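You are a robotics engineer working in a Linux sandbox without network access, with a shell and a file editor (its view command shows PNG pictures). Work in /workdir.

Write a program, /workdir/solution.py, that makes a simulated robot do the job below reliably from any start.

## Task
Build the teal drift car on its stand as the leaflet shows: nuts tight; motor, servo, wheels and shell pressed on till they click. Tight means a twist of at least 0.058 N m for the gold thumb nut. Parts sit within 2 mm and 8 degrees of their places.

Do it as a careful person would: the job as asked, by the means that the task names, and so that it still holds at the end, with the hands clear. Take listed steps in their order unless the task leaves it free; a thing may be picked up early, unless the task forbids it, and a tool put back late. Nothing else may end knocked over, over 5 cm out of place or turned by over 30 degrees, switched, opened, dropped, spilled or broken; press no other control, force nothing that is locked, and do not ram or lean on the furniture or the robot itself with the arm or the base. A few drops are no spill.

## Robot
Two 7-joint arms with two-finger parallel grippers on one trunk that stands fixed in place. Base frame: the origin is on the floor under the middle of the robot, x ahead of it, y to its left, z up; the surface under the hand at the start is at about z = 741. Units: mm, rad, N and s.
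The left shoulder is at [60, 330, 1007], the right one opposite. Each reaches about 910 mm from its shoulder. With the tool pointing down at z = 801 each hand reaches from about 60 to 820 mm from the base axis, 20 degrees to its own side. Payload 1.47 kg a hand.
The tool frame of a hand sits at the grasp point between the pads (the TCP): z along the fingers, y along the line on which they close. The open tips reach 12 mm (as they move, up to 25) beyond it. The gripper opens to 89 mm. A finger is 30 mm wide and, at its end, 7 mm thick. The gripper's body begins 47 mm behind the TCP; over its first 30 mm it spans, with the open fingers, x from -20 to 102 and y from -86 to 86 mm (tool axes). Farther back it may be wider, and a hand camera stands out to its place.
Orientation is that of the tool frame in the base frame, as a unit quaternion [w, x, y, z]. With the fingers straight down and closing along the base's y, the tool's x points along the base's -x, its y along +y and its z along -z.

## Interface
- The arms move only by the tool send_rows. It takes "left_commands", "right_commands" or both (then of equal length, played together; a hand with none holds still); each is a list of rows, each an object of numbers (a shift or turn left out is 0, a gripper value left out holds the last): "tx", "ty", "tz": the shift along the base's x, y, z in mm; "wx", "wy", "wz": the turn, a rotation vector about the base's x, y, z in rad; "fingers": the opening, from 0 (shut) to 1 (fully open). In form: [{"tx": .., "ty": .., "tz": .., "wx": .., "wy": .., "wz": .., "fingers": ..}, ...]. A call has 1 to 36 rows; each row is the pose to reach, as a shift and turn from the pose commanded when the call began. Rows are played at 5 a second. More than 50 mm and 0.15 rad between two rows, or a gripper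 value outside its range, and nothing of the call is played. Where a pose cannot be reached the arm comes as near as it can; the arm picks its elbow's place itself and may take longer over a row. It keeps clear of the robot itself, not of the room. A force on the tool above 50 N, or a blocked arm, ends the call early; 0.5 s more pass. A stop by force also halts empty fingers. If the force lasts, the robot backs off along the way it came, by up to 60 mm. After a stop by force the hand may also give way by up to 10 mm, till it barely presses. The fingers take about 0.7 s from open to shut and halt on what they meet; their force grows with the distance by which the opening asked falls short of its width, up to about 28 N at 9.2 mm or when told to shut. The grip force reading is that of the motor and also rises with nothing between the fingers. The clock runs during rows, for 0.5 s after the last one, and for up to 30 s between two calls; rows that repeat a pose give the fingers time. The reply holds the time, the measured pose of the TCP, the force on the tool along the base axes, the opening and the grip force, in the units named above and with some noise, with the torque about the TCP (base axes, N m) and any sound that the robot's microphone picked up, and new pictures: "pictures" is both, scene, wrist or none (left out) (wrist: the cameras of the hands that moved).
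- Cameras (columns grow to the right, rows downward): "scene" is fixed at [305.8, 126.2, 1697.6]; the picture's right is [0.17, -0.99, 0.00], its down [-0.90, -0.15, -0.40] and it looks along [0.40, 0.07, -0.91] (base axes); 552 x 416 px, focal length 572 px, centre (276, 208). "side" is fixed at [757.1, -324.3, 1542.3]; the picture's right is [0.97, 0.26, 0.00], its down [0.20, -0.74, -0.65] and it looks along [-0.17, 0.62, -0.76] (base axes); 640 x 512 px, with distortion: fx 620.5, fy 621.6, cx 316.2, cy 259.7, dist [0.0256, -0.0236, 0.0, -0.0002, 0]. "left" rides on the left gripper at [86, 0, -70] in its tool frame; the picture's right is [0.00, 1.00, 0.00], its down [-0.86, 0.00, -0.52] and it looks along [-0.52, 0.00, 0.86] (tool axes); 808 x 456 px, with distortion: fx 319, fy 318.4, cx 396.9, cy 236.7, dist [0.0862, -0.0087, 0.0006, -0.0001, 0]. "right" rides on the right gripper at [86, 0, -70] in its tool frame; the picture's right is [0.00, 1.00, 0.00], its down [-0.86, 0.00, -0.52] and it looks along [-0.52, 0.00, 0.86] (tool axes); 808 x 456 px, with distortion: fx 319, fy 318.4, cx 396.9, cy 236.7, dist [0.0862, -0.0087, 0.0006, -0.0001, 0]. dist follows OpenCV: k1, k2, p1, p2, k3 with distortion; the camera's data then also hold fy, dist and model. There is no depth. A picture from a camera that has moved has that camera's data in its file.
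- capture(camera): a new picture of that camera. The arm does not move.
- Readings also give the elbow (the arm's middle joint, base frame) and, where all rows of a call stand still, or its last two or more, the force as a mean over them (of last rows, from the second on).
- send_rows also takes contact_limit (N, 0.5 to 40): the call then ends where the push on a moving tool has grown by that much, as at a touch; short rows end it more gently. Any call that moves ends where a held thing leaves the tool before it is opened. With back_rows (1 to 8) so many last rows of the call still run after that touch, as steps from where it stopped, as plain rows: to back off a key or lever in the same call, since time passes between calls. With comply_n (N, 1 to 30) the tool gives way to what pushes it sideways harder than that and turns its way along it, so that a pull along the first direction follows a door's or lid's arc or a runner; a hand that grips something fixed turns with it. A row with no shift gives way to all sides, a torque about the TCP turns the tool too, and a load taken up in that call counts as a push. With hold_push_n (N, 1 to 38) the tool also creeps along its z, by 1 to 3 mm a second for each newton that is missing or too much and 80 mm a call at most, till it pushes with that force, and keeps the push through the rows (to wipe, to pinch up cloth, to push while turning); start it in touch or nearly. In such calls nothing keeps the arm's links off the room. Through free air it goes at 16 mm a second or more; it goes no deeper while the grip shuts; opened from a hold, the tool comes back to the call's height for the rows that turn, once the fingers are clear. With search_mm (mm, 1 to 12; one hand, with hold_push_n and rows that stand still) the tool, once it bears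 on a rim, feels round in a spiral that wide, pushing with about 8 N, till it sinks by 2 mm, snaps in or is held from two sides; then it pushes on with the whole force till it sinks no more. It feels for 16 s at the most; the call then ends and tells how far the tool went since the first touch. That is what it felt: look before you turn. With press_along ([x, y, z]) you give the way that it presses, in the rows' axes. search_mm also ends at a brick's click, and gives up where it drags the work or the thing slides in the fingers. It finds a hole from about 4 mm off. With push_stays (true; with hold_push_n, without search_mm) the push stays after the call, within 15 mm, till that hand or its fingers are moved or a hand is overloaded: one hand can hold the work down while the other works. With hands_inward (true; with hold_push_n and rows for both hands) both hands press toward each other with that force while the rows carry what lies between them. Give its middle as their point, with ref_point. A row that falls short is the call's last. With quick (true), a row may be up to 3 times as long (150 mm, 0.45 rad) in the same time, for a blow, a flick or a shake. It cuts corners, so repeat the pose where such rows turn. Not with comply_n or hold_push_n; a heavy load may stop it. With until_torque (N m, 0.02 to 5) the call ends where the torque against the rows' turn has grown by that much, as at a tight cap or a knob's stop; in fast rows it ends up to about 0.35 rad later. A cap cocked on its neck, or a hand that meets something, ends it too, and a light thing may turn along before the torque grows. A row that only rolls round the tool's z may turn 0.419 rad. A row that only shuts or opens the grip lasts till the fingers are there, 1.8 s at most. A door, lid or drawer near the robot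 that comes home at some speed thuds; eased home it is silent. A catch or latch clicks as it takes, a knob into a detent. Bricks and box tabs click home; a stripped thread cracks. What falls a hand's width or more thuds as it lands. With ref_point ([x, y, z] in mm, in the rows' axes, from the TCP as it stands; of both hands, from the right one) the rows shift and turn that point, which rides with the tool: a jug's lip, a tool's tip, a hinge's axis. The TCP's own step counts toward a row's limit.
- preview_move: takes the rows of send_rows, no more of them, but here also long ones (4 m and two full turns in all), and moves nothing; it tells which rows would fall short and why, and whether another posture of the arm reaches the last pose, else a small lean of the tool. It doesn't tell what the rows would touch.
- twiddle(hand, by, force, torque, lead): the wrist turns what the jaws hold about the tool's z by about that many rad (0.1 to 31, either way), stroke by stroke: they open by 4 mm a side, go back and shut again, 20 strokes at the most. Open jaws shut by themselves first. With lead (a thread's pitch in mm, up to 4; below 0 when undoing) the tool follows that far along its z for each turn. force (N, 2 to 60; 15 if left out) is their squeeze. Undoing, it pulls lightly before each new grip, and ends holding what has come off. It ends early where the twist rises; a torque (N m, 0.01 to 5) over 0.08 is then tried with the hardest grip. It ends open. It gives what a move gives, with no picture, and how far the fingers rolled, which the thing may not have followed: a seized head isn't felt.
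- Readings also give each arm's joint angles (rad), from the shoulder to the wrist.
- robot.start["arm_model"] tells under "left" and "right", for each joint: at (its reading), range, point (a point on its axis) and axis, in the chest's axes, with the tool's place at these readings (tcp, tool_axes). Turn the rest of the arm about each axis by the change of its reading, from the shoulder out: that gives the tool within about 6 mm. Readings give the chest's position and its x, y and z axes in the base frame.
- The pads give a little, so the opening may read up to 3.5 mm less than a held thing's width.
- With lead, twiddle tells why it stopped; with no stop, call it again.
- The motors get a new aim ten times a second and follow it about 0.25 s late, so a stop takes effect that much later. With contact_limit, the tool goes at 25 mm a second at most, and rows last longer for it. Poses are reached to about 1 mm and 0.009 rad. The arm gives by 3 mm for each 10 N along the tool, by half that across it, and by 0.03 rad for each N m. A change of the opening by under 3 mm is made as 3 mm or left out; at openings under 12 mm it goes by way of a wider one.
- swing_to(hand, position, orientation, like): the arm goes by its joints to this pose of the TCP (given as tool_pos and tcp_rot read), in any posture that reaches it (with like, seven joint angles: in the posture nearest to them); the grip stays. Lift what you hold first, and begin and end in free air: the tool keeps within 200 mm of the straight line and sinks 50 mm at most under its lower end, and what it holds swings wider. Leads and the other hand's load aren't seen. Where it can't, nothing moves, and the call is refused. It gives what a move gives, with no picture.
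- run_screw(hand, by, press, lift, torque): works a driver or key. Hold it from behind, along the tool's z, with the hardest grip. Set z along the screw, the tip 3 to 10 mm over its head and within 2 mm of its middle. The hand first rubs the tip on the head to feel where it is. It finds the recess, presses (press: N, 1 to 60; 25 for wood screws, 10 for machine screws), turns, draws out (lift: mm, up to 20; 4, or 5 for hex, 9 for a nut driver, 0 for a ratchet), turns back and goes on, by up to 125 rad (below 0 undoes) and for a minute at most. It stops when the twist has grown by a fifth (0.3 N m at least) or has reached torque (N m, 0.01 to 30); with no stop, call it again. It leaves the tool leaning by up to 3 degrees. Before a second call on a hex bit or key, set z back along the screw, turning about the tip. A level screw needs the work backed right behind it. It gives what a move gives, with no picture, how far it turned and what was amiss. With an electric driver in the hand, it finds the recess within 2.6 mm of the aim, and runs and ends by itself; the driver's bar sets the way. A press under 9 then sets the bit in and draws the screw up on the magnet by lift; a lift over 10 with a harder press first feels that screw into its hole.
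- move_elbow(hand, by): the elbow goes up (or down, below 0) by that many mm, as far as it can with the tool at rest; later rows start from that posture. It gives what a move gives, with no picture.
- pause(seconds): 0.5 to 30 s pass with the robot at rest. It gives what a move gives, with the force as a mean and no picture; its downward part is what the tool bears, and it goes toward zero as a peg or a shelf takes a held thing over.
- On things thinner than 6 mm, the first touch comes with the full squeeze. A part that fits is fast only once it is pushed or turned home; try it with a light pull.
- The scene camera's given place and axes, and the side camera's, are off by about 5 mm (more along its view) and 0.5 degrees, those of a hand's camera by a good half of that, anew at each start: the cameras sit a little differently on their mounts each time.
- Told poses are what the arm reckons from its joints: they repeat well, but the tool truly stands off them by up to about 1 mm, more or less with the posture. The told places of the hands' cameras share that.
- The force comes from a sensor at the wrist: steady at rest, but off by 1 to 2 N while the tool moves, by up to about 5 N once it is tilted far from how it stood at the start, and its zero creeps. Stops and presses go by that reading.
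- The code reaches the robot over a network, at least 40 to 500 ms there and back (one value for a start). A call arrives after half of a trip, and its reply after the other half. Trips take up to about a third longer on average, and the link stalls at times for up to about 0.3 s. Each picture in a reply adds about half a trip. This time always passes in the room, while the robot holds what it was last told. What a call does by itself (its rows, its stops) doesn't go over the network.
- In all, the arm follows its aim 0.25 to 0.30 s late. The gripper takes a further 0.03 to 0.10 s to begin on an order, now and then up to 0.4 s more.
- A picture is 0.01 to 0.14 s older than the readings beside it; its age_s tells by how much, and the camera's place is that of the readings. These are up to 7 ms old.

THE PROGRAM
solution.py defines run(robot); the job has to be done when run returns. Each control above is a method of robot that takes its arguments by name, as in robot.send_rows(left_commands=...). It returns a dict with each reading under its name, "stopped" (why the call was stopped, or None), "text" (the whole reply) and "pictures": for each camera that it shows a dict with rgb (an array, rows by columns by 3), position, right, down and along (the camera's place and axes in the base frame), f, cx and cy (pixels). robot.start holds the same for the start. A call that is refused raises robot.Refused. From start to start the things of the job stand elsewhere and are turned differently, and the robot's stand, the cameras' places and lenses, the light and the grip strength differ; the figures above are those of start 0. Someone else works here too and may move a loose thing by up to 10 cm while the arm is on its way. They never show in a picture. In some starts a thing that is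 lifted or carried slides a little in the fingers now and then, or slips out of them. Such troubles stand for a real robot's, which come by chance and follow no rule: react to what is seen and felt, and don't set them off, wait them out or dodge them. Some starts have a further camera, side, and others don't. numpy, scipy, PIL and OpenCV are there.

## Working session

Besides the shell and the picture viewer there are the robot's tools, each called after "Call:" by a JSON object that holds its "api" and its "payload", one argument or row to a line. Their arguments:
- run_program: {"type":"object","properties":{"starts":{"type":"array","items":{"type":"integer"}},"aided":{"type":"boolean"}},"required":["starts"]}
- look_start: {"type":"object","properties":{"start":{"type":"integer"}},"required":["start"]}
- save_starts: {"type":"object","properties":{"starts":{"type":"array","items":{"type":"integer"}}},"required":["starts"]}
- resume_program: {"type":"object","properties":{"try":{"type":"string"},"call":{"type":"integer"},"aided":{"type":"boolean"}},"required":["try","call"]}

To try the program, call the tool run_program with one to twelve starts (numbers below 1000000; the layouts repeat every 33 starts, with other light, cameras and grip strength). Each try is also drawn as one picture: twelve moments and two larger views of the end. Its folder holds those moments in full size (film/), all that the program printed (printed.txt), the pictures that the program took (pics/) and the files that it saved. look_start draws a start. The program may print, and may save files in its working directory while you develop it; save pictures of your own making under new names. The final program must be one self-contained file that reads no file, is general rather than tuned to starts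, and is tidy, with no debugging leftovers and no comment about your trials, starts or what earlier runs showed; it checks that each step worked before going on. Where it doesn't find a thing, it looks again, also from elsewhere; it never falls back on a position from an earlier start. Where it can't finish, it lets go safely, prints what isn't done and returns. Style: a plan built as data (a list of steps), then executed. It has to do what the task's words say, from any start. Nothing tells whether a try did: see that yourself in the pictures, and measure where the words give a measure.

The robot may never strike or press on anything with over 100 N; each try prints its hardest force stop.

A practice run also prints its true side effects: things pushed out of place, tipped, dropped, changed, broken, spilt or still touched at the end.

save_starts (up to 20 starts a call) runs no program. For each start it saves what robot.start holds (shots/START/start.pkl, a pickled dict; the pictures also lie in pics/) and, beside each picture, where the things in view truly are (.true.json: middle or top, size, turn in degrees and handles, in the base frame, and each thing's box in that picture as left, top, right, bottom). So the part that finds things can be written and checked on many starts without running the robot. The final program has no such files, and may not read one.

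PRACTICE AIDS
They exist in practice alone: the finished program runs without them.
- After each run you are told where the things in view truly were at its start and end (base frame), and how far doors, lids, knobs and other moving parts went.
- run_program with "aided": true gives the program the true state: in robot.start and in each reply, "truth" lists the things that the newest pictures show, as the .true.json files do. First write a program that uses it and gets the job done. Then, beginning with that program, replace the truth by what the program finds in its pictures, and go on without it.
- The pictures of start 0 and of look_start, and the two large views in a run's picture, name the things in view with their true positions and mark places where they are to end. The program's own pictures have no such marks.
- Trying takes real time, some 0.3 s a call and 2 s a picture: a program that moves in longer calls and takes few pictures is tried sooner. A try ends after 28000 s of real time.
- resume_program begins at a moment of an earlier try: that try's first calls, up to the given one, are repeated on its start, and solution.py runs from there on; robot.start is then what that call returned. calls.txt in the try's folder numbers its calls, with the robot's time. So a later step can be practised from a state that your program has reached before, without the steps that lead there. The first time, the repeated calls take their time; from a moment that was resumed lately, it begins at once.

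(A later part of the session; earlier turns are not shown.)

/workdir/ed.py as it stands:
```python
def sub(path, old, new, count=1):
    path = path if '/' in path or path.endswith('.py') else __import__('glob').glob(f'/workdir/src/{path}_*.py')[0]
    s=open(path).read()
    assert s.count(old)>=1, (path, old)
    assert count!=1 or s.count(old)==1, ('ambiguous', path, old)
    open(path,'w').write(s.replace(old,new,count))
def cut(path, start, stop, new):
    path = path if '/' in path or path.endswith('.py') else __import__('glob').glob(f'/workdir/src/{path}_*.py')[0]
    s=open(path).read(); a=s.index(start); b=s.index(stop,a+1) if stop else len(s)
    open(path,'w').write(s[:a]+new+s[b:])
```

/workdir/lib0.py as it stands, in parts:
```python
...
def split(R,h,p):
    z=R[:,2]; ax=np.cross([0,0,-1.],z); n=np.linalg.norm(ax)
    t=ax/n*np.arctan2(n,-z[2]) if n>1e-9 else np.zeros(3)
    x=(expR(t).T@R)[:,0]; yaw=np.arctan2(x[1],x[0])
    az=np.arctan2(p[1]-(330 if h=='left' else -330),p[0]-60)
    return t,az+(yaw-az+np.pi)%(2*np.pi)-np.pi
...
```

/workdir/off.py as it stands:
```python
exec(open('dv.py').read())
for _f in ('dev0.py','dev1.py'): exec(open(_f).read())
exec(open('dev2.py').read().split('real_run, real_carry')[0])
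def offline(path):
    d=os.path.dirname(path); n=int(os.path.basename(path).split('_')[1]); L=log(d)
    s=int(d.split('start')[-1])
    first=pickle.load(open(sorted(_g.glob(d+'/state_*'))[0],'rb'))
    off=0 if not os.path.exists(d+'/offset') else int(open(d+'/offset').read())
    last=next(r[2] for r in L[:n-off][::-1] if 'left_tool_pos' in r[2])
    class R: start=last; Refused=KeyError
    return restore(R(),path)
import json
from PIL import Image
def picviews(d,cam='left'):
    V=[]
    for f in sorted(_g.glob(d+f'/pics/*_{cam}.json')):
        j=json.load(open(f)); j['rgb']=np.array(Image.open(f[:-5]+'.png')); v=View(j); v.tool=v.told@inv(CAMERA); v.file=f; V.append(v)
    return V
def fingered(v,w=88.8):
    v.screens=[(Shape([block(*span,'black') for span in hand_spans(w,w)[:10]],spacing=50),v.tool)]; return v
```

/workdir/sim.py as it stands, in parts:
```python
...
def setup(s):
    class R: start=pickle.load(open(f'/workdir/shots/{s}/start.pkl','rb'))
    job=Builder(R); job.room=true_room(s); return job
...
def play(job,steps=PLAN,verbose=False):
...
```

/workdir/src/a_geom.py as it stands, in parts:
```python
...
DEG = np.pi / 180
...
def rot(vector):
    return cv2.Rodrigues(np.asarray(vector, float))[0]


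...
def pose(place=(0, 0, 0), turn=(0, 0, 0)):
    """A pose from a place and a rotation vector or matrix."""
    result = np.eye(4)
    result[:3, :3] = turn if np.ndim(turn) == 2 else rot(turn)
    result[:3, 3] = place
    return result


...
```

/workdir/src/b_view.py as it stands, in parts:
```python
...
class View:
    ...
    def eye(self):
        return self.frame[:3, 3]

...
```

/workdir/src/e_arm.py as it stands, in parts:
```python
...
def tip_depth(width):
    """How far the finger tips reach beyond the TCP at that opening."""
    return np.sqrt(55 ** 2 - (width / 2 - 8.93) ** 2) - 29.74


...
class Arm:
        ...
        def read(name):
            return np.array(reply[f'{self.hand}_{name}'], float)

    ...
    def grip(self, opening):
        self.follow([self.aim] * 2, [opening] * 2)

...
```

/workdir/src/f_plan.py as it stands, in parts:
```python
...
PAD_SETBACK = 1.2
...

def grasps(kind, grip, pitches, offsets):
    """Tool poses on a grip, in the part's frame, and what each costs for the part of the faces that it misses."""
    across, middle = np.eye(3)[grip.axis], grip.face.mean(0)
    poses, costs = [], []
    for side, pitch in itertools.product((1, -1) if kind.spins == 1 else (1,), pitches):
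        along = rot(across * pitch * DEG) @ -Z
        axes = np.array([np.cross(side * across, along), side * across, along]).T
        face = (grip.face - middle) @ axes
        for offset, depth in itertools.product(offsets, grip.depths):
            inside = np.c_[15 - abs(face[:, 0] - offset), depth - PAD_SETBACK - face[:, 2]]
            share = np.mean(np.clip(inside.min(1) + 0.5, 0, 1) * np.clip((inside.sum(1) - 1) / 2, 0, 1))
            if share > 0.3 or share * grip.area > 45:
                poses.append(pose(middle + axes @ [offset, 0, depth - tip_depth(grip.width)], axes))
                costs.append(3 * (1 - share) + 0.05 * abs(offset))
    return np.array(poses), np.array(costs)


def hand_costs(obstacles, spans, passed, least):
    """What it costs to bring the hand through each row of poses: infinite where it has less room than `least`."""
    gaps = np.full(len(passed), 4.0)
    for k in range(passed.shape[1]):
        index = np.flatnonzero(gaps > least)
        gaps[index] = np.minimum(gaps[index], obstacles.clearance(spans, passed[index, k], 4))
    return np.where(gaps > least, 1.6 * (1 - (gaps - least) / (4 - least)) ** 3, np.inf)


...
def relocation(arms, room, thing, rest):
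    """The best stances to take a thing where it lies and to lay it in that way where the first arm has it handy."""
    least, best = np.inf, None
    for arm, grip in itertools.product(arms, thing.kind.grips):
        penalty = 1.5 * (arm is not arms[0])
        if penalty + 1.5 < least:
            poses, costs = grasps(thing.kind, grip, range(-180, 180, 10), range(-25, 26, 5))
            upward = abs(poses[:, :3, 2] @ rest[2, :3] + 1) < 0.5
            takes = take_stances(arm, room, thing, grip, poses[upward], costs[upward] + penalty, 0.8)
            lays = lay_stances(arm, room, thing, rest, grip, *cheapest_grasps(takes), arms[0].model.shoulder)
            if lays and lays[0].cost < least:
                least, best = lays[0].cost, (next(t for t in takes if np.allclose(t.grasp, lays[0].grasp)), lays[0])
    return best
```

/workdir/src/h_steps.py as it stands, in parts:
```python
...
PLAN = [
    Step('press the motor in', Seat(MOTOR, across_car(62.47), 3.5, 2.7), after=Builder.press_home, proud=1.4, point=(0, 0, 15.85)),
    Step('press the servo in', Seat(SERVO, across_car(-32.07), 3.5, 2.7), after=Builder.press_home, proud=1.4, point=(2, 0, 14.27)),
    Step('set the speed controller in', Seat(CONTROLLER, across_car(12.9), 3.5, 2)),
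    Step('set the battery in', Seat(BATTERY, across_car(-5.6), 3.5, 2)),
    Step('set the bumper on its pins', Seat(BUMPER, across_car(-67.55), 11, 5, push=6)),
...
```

```bash
cd /workdir && python - <<'EOF'
from ed import *
cut('f','def grasps(kind, grip','def hand_costs','''def grasps(kind, grip, pitches, offsets, slides=(0,)):
    """Tool poses on a grip, in the part's frame, and what each costs for the part of the faces that it misses.

    The tool is pitched about the grip's axis and offset along its own x, at places slid along the faces' length.
    """
    across, length = np.eye(3)[grip.axis], np.ptp(grip.face, axis=0)
    offset, depth = (np.ravel(values) for values in np.meshgrid(offsets, grip.depths))
    poses, costs = [], []
    for side, pitch, slide in itertools.product((1, -1) if kind.spins == 1 else (1,), pitches, slides):
        along = rot(across * pitch * DEG) @ -Z
        axes = np.array([np.cross(side * across, along), side * across, along]).T
        middle = grip.face.mean(0) + slide * np.eye(3)[length.argmax()]
        face = (grip.face - middle) @ axes
        sideways, deep = 15 - abs(face[:, 0] - offset[:, None]), depth[:, None] - PAD_SETBACK - face[:, 2]
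        share = np.mean(np.clip(np.minimum(sideways, deep) + 0.5, 0, 1) * np.clip((sideways + deep - 1) / 2, 0, 1), 1)
        for k in np.flatnonzero(((share > 0.3) | (share * grip.area > 45)) & (abs(slide) < length.max() / 2)):
            poses.append(pose(middle + axes @ [offset[k], 0, depth[k] - tip_depth(grip.width)], axes))
            costs.append(3 * (1 - share[k]) + 0.05 * (abs(offset[k]) + abs(slide)))
    return np.array(poses), np.array(costs)


''')
sub('f',"range(-180, 180, 10), range(-25, 26, 5))","range(-180, 180, 10), range(-10, 11, 5), (0, -15, 15))")
EOF
cat > t.py <<'EOF'
exec(open('sim.py').read().split("if __name__")[0])
import cProfile,pstats
pr=cProfile.Profile(); pr.enable()
for s,n in ((0,5),(24,4),(23,8)):
    t0=time.time(); job=setup(s)
    steps=PLAN[:n] if n<13 else PLAN[12:]
    print(s,play(job,steps),time.time()-t0,flush=True)
pr.disable(); pstats.Stats(pr).sort_stats('cumtime').print_stats(18)
EOF
OMP_NUM_THREADS=1 python t.py | cut -c1-420
```

```text
0 | speed [696. 243.] reloc l1.3(ax1 o-0 d2.0 t0) -> [565. -85.] 2.9 3s | batte [754. 169.] reloc l3.4(ax1 o5 d-1.0 t0) -> [430. 200.] 4.9 17s 22.676645040512085
24 | batte [592. 155.] reloc l4.3(ax1 o25 d2.0 t0) -> [520.  45.] 4.7 17s 19.45490074157715
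23 | motor [734. 196.] reloc l1.5(ax1 o-0 d2.0 t0) -> [520.  90.] 3.1 5s | servo [787.  94.] reloc l2.7(ax1 o5 d0.0 t20) -> [505. 105.] 4.1 7s | bumpe [733. 100.] reloc r8.2(ax1 o10 d-1.0 t60) -> [520. 300.] 12.7 18s | nut [753. -89.] reloc r3.1(ax0 o-0 d2.0 t10) -> [505.  90.] 4.2 21s 55.21458292007446
         7964173 function calls (7937857 primitive calls) in 97.346 seconds

   Ordered by: cumulative time
   List reduced from 400 to 18 due to restriction <18>

   ncalls  tottime  percall  cumtime  percall filename:lineno(function)
        3    0.001    0.000   97.330   32.443 <string>:9(play)
       17    0.002    0.000   97.329    5.725 /workdir/src/h_steps.py:256(fetch)
      181    0.195    0.001   94.821    0.524 /workdir/src/f_plan.py:151(stances)
     1156    0.616    0.001   82.268    0.071 /workdir/src/f_plan.py:116(hand_costs)
     3632   10.349    0.003   81.589    0.022 /workdir/src/e_arm.py:24(clearance)
       50    0.011    0.000   78.293    1.566 /workdir/src/f_plan.py:273(take_stances)
    65/55    0.000    0.000   75.769    1.378 {built-in method builtins.next}
       14    0.001    0.000   75.769    5.412 /workdir/src/h_steps.py:267(<genexpr>)
        7    0.009    0.001   75.768   10.824 /workdir/src/f_plan.py:334(relocation)
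     5865    8.573    0.001   58.439    0.010 /workdir/src/e_arm.py:19(distance)
   195652   31.694    0.000   31.694    0.000 {method 'reduce' of 'numpy.ufunc' objects}
    39722    0.054    0.000   22.319    0.001 {method 'max' of 'numpy.ndarray' objects}
     9497   21.991    0.002   21.991    0.002 {built-in method numpy._core._multiarray_umath.c_einsum}
       24    0.001    0.000   21.551    0.898 /workdir/src/f_plan.py:288(direct_takes)
       25    0.001    0.000   13.347    0.534 /workdir/src/f_plan.py:267(seat_stances)
```

```bash
cd /workdir && ls && wc -l src/*.py dev*.py
```

```text
L.py
armfit.py
build.sh
cal5.pkl
cal8r.pkl
cam0.py
col.py
dev0.py
dev1.py
dev2.py
dim_ch.py
dim_parts.py
dim_shell.py
dims.py
dv.py
ed.py
exp.py
ft.py
gridcal.py
lib0.py
meas.py
mont.py
off.py
orth.py
pics
plot.py
runs
s0.txt
s1.txt
shots
sim.py
solution.py
src
start0
stiff.py
t.py
t2.py
util.py
v
   205 src/a_geom.py
   178 src/b_view.py
    60 src/c_calib.py
   177 src/d_kit.py
   254 src/e_arm.py
   346 src/f_plan.py
   179 src/g_find.py
   526 src/h_steps.py
    32 dev0.py
    48 dev1.py
    67 dev2.py
  2072 total
```

```bash
cd /workdir && cat src/a_geom.py src/b_view.py src/c_calib.py
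```

```text
"""Builds the teal drift car on its stand, in the order of the leaflet.

Lengths are mm and angles rad; poses are 4x4 matrices in the base frame unless said otherwise.
The car's frame has x from the bumper to the motor, z up and its origin under the chassis plate.
"""
import heapq
import itertools
import re
from dataclasses import dataclass, field, replace
from functools import lru_cache

import cv2
import numpy as np
from scipy.spatial.transform import Rotation

X, Y, Z = np.eye(3)
DEG = np.pi / 180


class Trouble(Exception):
    """A step did not go as planned."""


class Mishap(Trouble):
    """The same, and the part may have tipped over."""


# ---------------------------------------------------------------- geometry

def rot(vector):
    return cv2.Rodrigues(np.asarray(vector, float))[0]


def rotvec(matrix):
    return Rotation.from_matrix(matrix[:3, :3]).as_rotvec()


def pose(place=(0, 0, 0), turn=(0, 0, 0)):
    """A pose from a place and a rotation vector or matrix."""
    result = np.eye(4)
    result[:3, :3] = turn if np.ndim(turn) == 2 else rot(turn)
    result[:3, 3] = place
    return result


def inv(frame):
    return pose(-frame[:3, :3].T @ frame[:3, 3], frame[:3, :3].T)


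def apply(frame, points):
    return np.asarray(points, float) @ frame[:3, :3].T + frame[:3, 3]


def shifted(frame, by):
    return pose(by) @ frame


def nudged(frame, step):
    """The pose after a small step in its own axes: three mm, then three hundredths of a rad."""
    return frame @ pose(step[:3], np.asarray(step[3:6]) / 100)


def step_between(first, second):
    relative = inv(first) @ second
    return np.r_[relative[:3, 3], 100 * rotvec(relative)]


def gap(first, second):
    """Distance and angle between two poses."""
    step = step_between(first, second)
    return np.linalg.norm(step[:3]), np.linalg.norm(step[3:]) / 100


def unit(vectors):
    return vectors / (np.linalg.norm(vectors, axis=-1, keepdims=True) + 1e-12)


def orthonormal(matrix):
    left, _, right = np.linalg.svd(matrix)
    return left @ right


def heading(direction):
    return np.arctan2(direction[1], direction[0])


# ---------------------------------------------------------------- shapes

@dataclass
class Solid:
    """A convex prism given by its two end faces, corner by corner. A curved one shows no edges between them."""
    ends: np.ndarray
    colour: str
    curved: bool = False

    def at(self, frame):
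        return Solid(apply(frame, self.ends), self.colour, self.curved)

    def planes(self):
        """Outward normals and offsets of the side faces, then of the two end faces."""
        first, second = self.ends
        normals = np.vstack([np.cross(np.roll(first, -1, 0) - first, second - first),
                             [np.cross(end - end.mean(0), np.roll(end, -1, 0) - end).sum(0) for end in self.ends]])
        anchors = np.vstack([first, self.ends[:, 0]])
        normals = unit(normals * np.sign(((anchors - self.ends.mean((0, 1))) * normals).sum(1))[:, None])
        return normals, (normals * anchors).sum(1)


@dataclass
class Patch:
    """A hole or a window in a surface: its outline, the way that it faces and the colour round it."""
    outline: np.ndarray
    normal: np.ndarray
    colour: str

    def at(self, frame):
        return Patch(apply(frame, self.outline), frame[:3, :3] @ self.normal, self.colour)


def prism(outline, span, colour, axis=2, curved=False):
    """An outline drawn out along an axis; the outline is in the two axes that follow that one."""
    ends = [np.c_[outline, np.full(len(outline), level)] for level in span]
    return Solid(np.roll(np.array(ends, float), axis + 1, axis=2), colour, curved)


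def block(xs, ys, zs, colour):
    return prism([(xs[0], ys[0]), (xs[1], ys[0]), (xs[1], ys[1]), (xs[0], ys[1])], zs, colour)


def circle(centre, radius, axis, sides):
    angles = (np.arange(sides) + 0.5) * 2 * np.pi / sides
    return np.roll(centre, -axis - 1)[:2] + radius * np.c_[np.cos(angles), np.sin(angles)]


def rod(centre, radius, span, colour, axis=2):
    """A cylinder along an axis; the centre's own coordinate on that axis is not used."""
    return prism(circle(centre, radius, axis, 24 if radius > 3.5 else 12), span, colour, axis, True)


def disc(centre, radius, normal, colour):
    """A round patch that faces along one of the axes."""
    axis = int(np.argmax(abs(normal)))
    return Patch(prism(circle(centre, radius, axis, 16), [centre[axis]], colour, axis).ends[0], normal, colour)


def slab(half_x, half_y, radius, zs, colour):
    """A plate with rounded corners."""
    angles = np.linspace(0, np.pi / 2, 5)
    arcs = [np.array([sx * (half_x - radius), sy * (half_y - radius)])
            + radius * np.c_[np.cos(angles + k * np.pi / 2), np.sin(angles + k * np.pi / 2)]
            for k, (sx, sy) in enumerate(((1, 1), (-1, 1), (-1, -1), (1, -1)))]
    return prism(np.vstack(arcs), zs, colour, 2, True)


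def both(half):
    return -half, half


class Shape:
    """Solids and patches with points sampled along their edges. `blurred` solids have no edges to go by."""

    def __init__(self, solids, patches=(), blurred=(), spacing=1.0):
        self.sharp, self.patches, self.blurred = list(solids), list(patches), list(blurred)
        self.solids = self.sharp + self.blurred
        self.planes = [solid.planes() for solid in self.solids]
        self.corners = np.vstack([solid.ends.reshape(-1, 3) for solid in self.solids])
        edges = []
        for solid, (normals, _) in zip(self.sharp, self.planes):
            (first, second), paint = solid.ends, (solid.colour, solid.ends.mean((0, 1)))
            for k in range(len(first)):
                after = (k + 1) % len(first)
                edges += [(first[k], first[after], normals[k], normals[-2], False, *paint),
                          (second[k], second[after], normals[k], normals[-1], False, *paint),
                          (first[k], second[k], normals[k], normals[k - 1], solid.curved, *paint)]
        for patch in self.patches:
            edges += [(start, stop, patch.normal, 0 * X, False, patch.colour, start + stop - patch.outline.mean(0))
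                      for start, stop in zip(patch.outline, np.roll(patch.outline, -1, 0))]
        starts, stops, left, right, soft, colours, insides = (np.array(column) for column in zip(*edges))
        counts = np.maximum(1, np.round(np.linalg.norm(stops - starts, axis=1) / spacing)).astype(int)
        edge = np.repeat(np.arange(len(edges)), counts)
        share = np.concatenate([(np.arange(count) + 0.5) / count for count in counts])
        self.points = starts[edge] + share[:, None] * (stops - starts)[edge]
        self.tangents, self.soft = unit(stops - starts)[edge], soft[edge]
        self.normals = np.stack([left, right], 1)[edge]
        self.colours, self.insides = colours[edge], insides[edge]

    def hides(self, points, eye):
        """Which of the points lie behind or inside a solid, seen from the eye."""
        hidden = np.zeros(len(points), bool)
        rays = eye - points
        for normals, offsets in self.planes:
            rate, room = rays @ normals.T, offsets - 0.05 - points @ normals.T
            reach = room / np.where(abs(rate) < 1e-9, 1e-9, rate)
            enter = np.where(rate < 0, reach, 0).max(1)
            hidden |= np.maximum(enter, 0) < np.where(rate >= 0, reach, 1).min(1)
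        return hidden

    def seen_edges(self, eye):
        """The edge samples that show from the eye, and which of them are on an outline."""
        facing = np.einsum('nkc,nc->nk', self.normals, unit(eye - self.points))
        facing = facing > np.where(self.normals[:, 1].any(1), 0.03, 0.3)[:, None]
        outline = facing[:, 0] ^ facing[:, 1]
        index = np.flatnonzero(outline | (facing[:, 0] & ~self.soft))
        index = index[~self.hides(self.points[index], eye)]
        return index, outline[index]

# ---------------------------------------------------------------- pictures

PAINTS = {  # hue in degrees and how far it may stray, the least saturation, the least brightness beside the mat's
    'red': (354, 9, 0.55, 0.12), 'orange': (24.5, 7, 0.72, 0.2), 'gold': (39, 7, 0.42, 0.2), 'tan': (31, 5, 0.35, 0.2),
    'yellow': (50, 7, 0.55, 0.15), 'green': (146, 18, 0.4, 0.1), 'teal': (187, 11, 0.4, 0.1),
    'azure': (209, 7, 0.6, 0.2), 'blue': (226, 10, 0.45, 0.15), 'pink': (333, 11, 0.35, 0.15)}


class View:
    """A picture with its camera; `mount` corrects the told camera pose."""

    def __init__(self, picture, mount=np.eye(4)):
        axes = np.array([picture['right'], picture['down'], picture['along']], float).T
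        self.told = pose(picture['position'], orthonormal(axes))
        self.frame = self.told @ mount
        self.rgb = np.asarray(picture['rgb'])[:, :, :3]
        self.focal = np.array([picture['f'], picture.get('fy') or picture['f']], float)
        self.centre = np.array([picture['cx'], picture['cy']], float)
        self.dist = np.zeros(5) if picture.get('dist') is None else np.array(picture['dist'], float)
        self.size = np.array(self.rgb.shape[1::-1])
        self.screens = []

    @property
    def eye(self):
        return self.frame[:3, 3]

    def project(self, points, frame=None):
        frame = self.frame if frame is None else frame
        local = (np.asarray(points, float) - frame[:3, 3]) @ frame[:3, :3]
        flat = np.clip(local[..., :2] / np.maximum(local[..., 2:], 1e-3), -1.8, 1.8)
        x, y = flat[..., 0], flat[..., 1]
        k1, k2, p1, p2, k3 = self.dist
        r2 = x * x + y * y
        gain = 1 + r2 * (k1 + r2 * (k2 + r2 * k3))
        bent = np.stack([x * gain + 2 * p1 * x * y + p2 * (r2 + 2 * x * x),
                         y * gain + p1 * (r2 + 2 * y * y) + 2 * p2 * x * y], -1)
        return bent * self.focal + self.centre

    def on_level(self, pixels, z):
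        """Where the rays through these pixels meet a level plane."""
        lens = np.array([[self.focal[0], 0, self.centre[0]], [0, self.focal[1], self.centre[1]], [0, 0, 1]])
        flat = cv2.undistortPointsIter(np.asarray(pixels, float).reshape(-1, 1, 2), lens, self.dist,
                                       None, None, (3, 30, 1e-8)).reshape(-1, 2)
        rays = np.c_[flat, np.ones(len(flat))] @ self.frame[:3, :3].T
        return self.eye + rays * ((z - self.eye[2]) / np.minimum(rays[:, 2], -1e-3))[:, None]

    def scale(self, points):
        """Pixels for each mm at these points."""
        return self.focal[0] / np.maximum((points - self.eye) @ self.frame[:3, 2], 1)

    def shows(self, points, screens=()):
        """Which of the points are in the picture and not behind one of these screens or of its own."""
        points = np.atleast_2d(points)
        pixels = self.project(points)
        shown = ((pixels > 4) & (pixels < self.size - 5)).all(-1)
        for shape, frame in [*self.screens, *screens]:
            index = np.flatnonzero(shown)
            back = inv(frame)
            shown[index] = ~shape.hides(apply(back, points[index]), apply(back, self.eye))
        return shown

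    @lru_cache(12)
    def smooth(self):
        return cv2.GaussianBlur(self.rgb.astype(np.float32), (0, 0), 0.6)

    @lru_cache(12)
    def hsv(self):
        """Hue, saturation and brightness, taken against the grey of the mat."""
        pixels = self.smooth()[::4, ::4].reshape(-1, 3)
        top = pixels.max(1)
        grey = pixels[(np.ptp(pixels, axis=1) <= 0.3 * top) & (top >= np.median(top))]
        white = np.median(grey, axis=0) if len(grey) else np.full(3, 150, np.float32)
        return cv2.split(cv2.cvtColor(self.smooth() / white, cv2.COLOR_RGB2HSV))

    @lru_cache(60)
    def match(self, colour):
        """How well each pixel has that colour, from 0 to 1."""
        hue, saturation, value = self.hsv()
        if colour == 'black':
            tests = [(0.6 - value) / 0.2, (0.14 - saturation * value) / 0.05]
        elif colour in PAINTS:
            middle, stray, vivid, bright = PAINTS[colour]
            tests = [2 - abs((hue - middle + 180) % 360 - 180) / (0.7 * stray),
                     0.5 + (saturation - vivid) / 0.2, 2 * value / bright - 1]
        else:
            tests = [(value - 0.2) / 0.2, (0.45 - saturation) / 0.2]
        return np.clip(np.minimum.reduce(tests), 0, 1)


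def profiles(image, pixels, normals, offsets, along=(-1.5, 0, 1.5)):
    """The image sampled across an edge at each pixel, averaged along the edge."""
    tangents = normals[:, ::-1] * [1, -1]
    total = 0
    for side in along:
        at = (pixels + side * tangents)[:, None] + offsets[..., None] * normals[:, None]
        at = at.astype(np.float32)
        total = total + cv2.remap(image, at[..., 0], at[..., 1], cv2.INTER_CUBIC, borderMode=cv2.BORDER_REPLICATE)
    return total / len(along)


def find_edges(view, shape, frame, index, outline, reach):
    """Looks up to `reach` px across these edge samples: the pixels found, their normals and their weights.

    On the outline of a painted solid, an edge counts by how much of that paint ends at it.
    """
    points = apply(frame, shape.points[index])
    pixels = view.project(points)
    run = view.project(points + 0.1 * shape.tangents[index] @ frame[:3, :3].T) - pixels
    normals = unit(run)[:, ::-1] * [-1, 1]
    normals *= np.where(((view.project(apply(frame, shape.insides[index])) - pixels) * normals).sum(1) > 0, -1, 1)[:, None]
    offsets = np.arange(-np.ceil(reach) - 1.5, np.ceil(reach) + 1.6, 0.5)
    colours = profiles(view.smooth(), pixels, normals, offsets)
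    change = np.linalg.norm(colours[:, 2:] - colours[:, :-2], axis=2)
    middle, level, offsets = change[:, 1:-1], cv2.blur(colours.max(2), (5, 1))[:, 2:-2], offsets[2:-2]
    strength = middle / np.sqrt(level + 15)
    worth = ((middle >= change[:, :-2]) & (middle > change[:, 2:])).astype(float)
    for colour in set(shape.colours[index]) & set(PAINTS):
        rows = np.flatnonzero(outline & (shape.colours[index] == colour))
        if len(rows):
            inside, outside = (profiles(view.match(colour), pixels[rows], normals[rows], offsets + side)
                               for side in (-1.8, 1.8))
            worth[rows] *= np.clip(0.1 + 1.5 * (inside - outside), 0.1, 1)
    best = (np.sqrt(strength) * worth * np.exp(-0.5 * (offsets / (0.7 * reach)) ** 2)).argmax(1)
    rows = np.arange(len(points))
    before, peak, after = (change[rows, best + k] for k in range(3))
    found = offsets[best] + 0.25 * (before - after) / np.minimum(before - 2 * peak + after, -1e-6)
    weights = np.clip(strength[rows, best] - 0.25, 0, 1) * worth[rows, best] * (abs(found) <= reach)
    weights *= np.linalg.norm(run, axis=1) > 0.025 * view.scale(points)
    return pixels + np.clip(found, -reach, reach)[:, None] * normals, normals, weights


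def jacobian(residuals, size):
    here = residuals(np.zeros(size))
    return here, np.array([(residuals(1e-3 * e) - here) * 1e3 for e in np.eye(size)]).T


def freedoms(axes, spread):
    """A spread given in some frame as rows for `fit_edges`; `axes` is the part's pose in that frame."""
    return np.diag(spread) @ np.kron(np.eye(2), axes[:3, :3])


def fit_edges(views, shape, start, spread, screens=(), reaches=(5, 3, 2, 1.5), prior=None):
    """Refines a pose on the edges in the views.

    `spread` says how far the pose may be from `prior`, in the units of `nudged`; a row of it for each
    freedom that has its own direction. Returns the pose and the share of the outline that was found.
    """
    frame, prior = start, start if prior is None else prior
    rows = np.diag(spread) if np.ndim(spread) == 1 else spread
    stiffness = np.linalg.inv(rows.T @ rows + 1e-8 * np.eye(6))
    samples = []
    for view in views:
        index, outline = shape.seen_edges(apply(inv(frame), view.eye))
        shown = view.shows(apply(frame, shape.points[index]), screens)
        if shown.sum() > 8:
            samples.append((view, index[shown], outline[shown]))
    if not samples:
        return start, 0.0
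    outline = np.concatenate([sample[2] for sample in samples])
    for reach in reaches:
        found = [find_edges(view, shape, frame, *sample, reach) for view, *sample in samples]
        weights = np.concatenate([f[2] for f in found])

        def residuals(step):
            moved = nudged(frame, step)
            return np.concatenate([((view.project(apply(moved, shape.points[index])) - pixels) * normals).sum(1)
                                   for (view, index, _), (pixels, normals, _) in zip(samples, found)])

        errors, slopes = jacobian(residuals, 6)
        off, step = step_between(prior, frame), np.zeros(6)
        for tolerance in np.geomspace(reach, max(0.25 * reach, 0.4), 6):
            trust = weights * np.where(outline, 1, 0.3) / (1 + ((errors + slopes @ step) / tolerance) ** 2) ** 2
            weighted = slopes.T * trust / 0.8 ** 2
            step = -np.linalg.solve(weighted @ slopes + stiffness, weighted @ errors + stiffness @ off)
        frame, errors = nudged(frame, step), errors + slopes @ step
    return frame, float(np.mean(((weights > 0.12) & (abs(errors) < 0.9))[outline]))



# ---------------------------------------------------------------- the hand cameras' mounts

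def grid_rays(view, level):
    """For base x and y, the rays (camera axes) to points on the mat's grid lines that cross that axis."""
    mat = cv2.medianBlur(view.rgb, 9).astype(np.float32)
    grey = mat.mean(2)
    even = ((grey > 0.6 * np.percentile(grey, 80)) & (np.ptp(mat, axis=2) < 0.3 * grey)
            & (cv2.morphologyEx(grey, cv2.MORPH_GRADIENT, np.ones((7, 7))) < 0.12 * grey))
    ridge = even * (grey - cv2.GaussianBlur(view.rgb.astype(np.float32).mean(2), (0, 0), 0.7)) / (grey + 1)
    across, along = np.meshgrid(np.arange(-280, 280, 0.5), np.arange(-280, 280, 1.0))
    rays = []
    for offsets in ((across, along), (along, across)):
        points = np.stack([*offsets, 0 * along], -1) + [view.eye[0], view.eye[1], level]
        pixels = view.project(points).astype(np.float32)
        bands = cv2.remap(ridge, pixels[..., 0], pixels[..., 1], cv2.INTER_LINEAR).reshape(-1, 14, 1120)
        least = bands.reshape(-1, 2, 7, 1120).mean(2).min(1)
        bands, middles = bands.mean(1), points.reshape(-1, 14, 1120, 3).mean(1)
        row, column = np.nonzero(((bands == cv2.dilate(bands, np.ones((1, 21)))) & (least > 0.012))[:, 1:-1])
        before, peak, after = (bands[row, column + k] for k in range(3))
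        share = 0.5 * (before - after) / np.minimum(before - 2 * peak + after, -1e-9)
        found = middles[row, column + 1] + share[:, None] * (middles[0, 1] - middles[0, 0])
        rays.append(unit(apply(inv(view.frame), found)))
    return rays


def calibrate(views, level):
    """Finds how a hand camera sits off its told pose, from views of the mat's grid at about that level.

    Returns the correction, the mat's level and how many of the points found lie on the grid.
    """
    rays = [grid_rays(view, level) for view in views]
    middle = np.mean([view.eye for view in views], axis=0)

    def on_mat(values):
        frames = [nudged(view.told, values[:6]) for view in views]
        lines = []
        for axis in range(2):
            ways = np.vstack([found[axis] @ frame[:3, :3].T for found, frame in zip(rays, frames)])
            eyes = np.repeat([frame[:3, 3] for frame in frames], [len(found[axis]) for found in rays], axis=0)
            points = eyes + ways * ((level + values[6] - eyes[:, 2]) / ways[:, 2])[:, None] - middle
            lines.append(points @ rot(Z * values[7] / 100)[:, axis])
        return lines

    def residuals(values):
        return np.concatenate([(places - first + spacing / 2) % spacing - spacing / 2 for places, first, spacing
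                               in zip(on_mat(values), values[8:10], values[10:12])])

    values, spacings = np.zeros(12), np.arange(44, 58, 0.1)
    for axis, places in enumerate(on_mat(values)):
        waves = np.exp(2j * np.pi * places / spacings[:, None]).sum(1)
        best = abs(waves).argmax()
        values[[8 + axis, 10 + axis]] = spacings[best] * np.angle(waves[best]) / (2 * np.pi), spacings[best]
    stiffness = np.diag(np.r_[np.full(3, 1 / 3 ** 2), np.full(3, 1 / 0.6 ** 2), 1 / 1.5 ** 2, 1, np.full(4, 1e-6)])
    for tolerance in np.geomspace(6, 0.3, 12):
        errors, slopes = jacobian(lambda step: residuals(values + step), 12)
        weighted = slopes.T * (abs(slopes) < 1e3).all(1) / (1 + (errors / tolerance) ** 2) ** 2 / tolerance ** 2
        values -= np.linalg.solve(weighted @ slopes + stiffness, weighted @ errors + stiffness @ values)
    return nudged(np.eye(4), values[:6]), level + values[6], int((abs(residuals(values)) < 0.4).sum())
```

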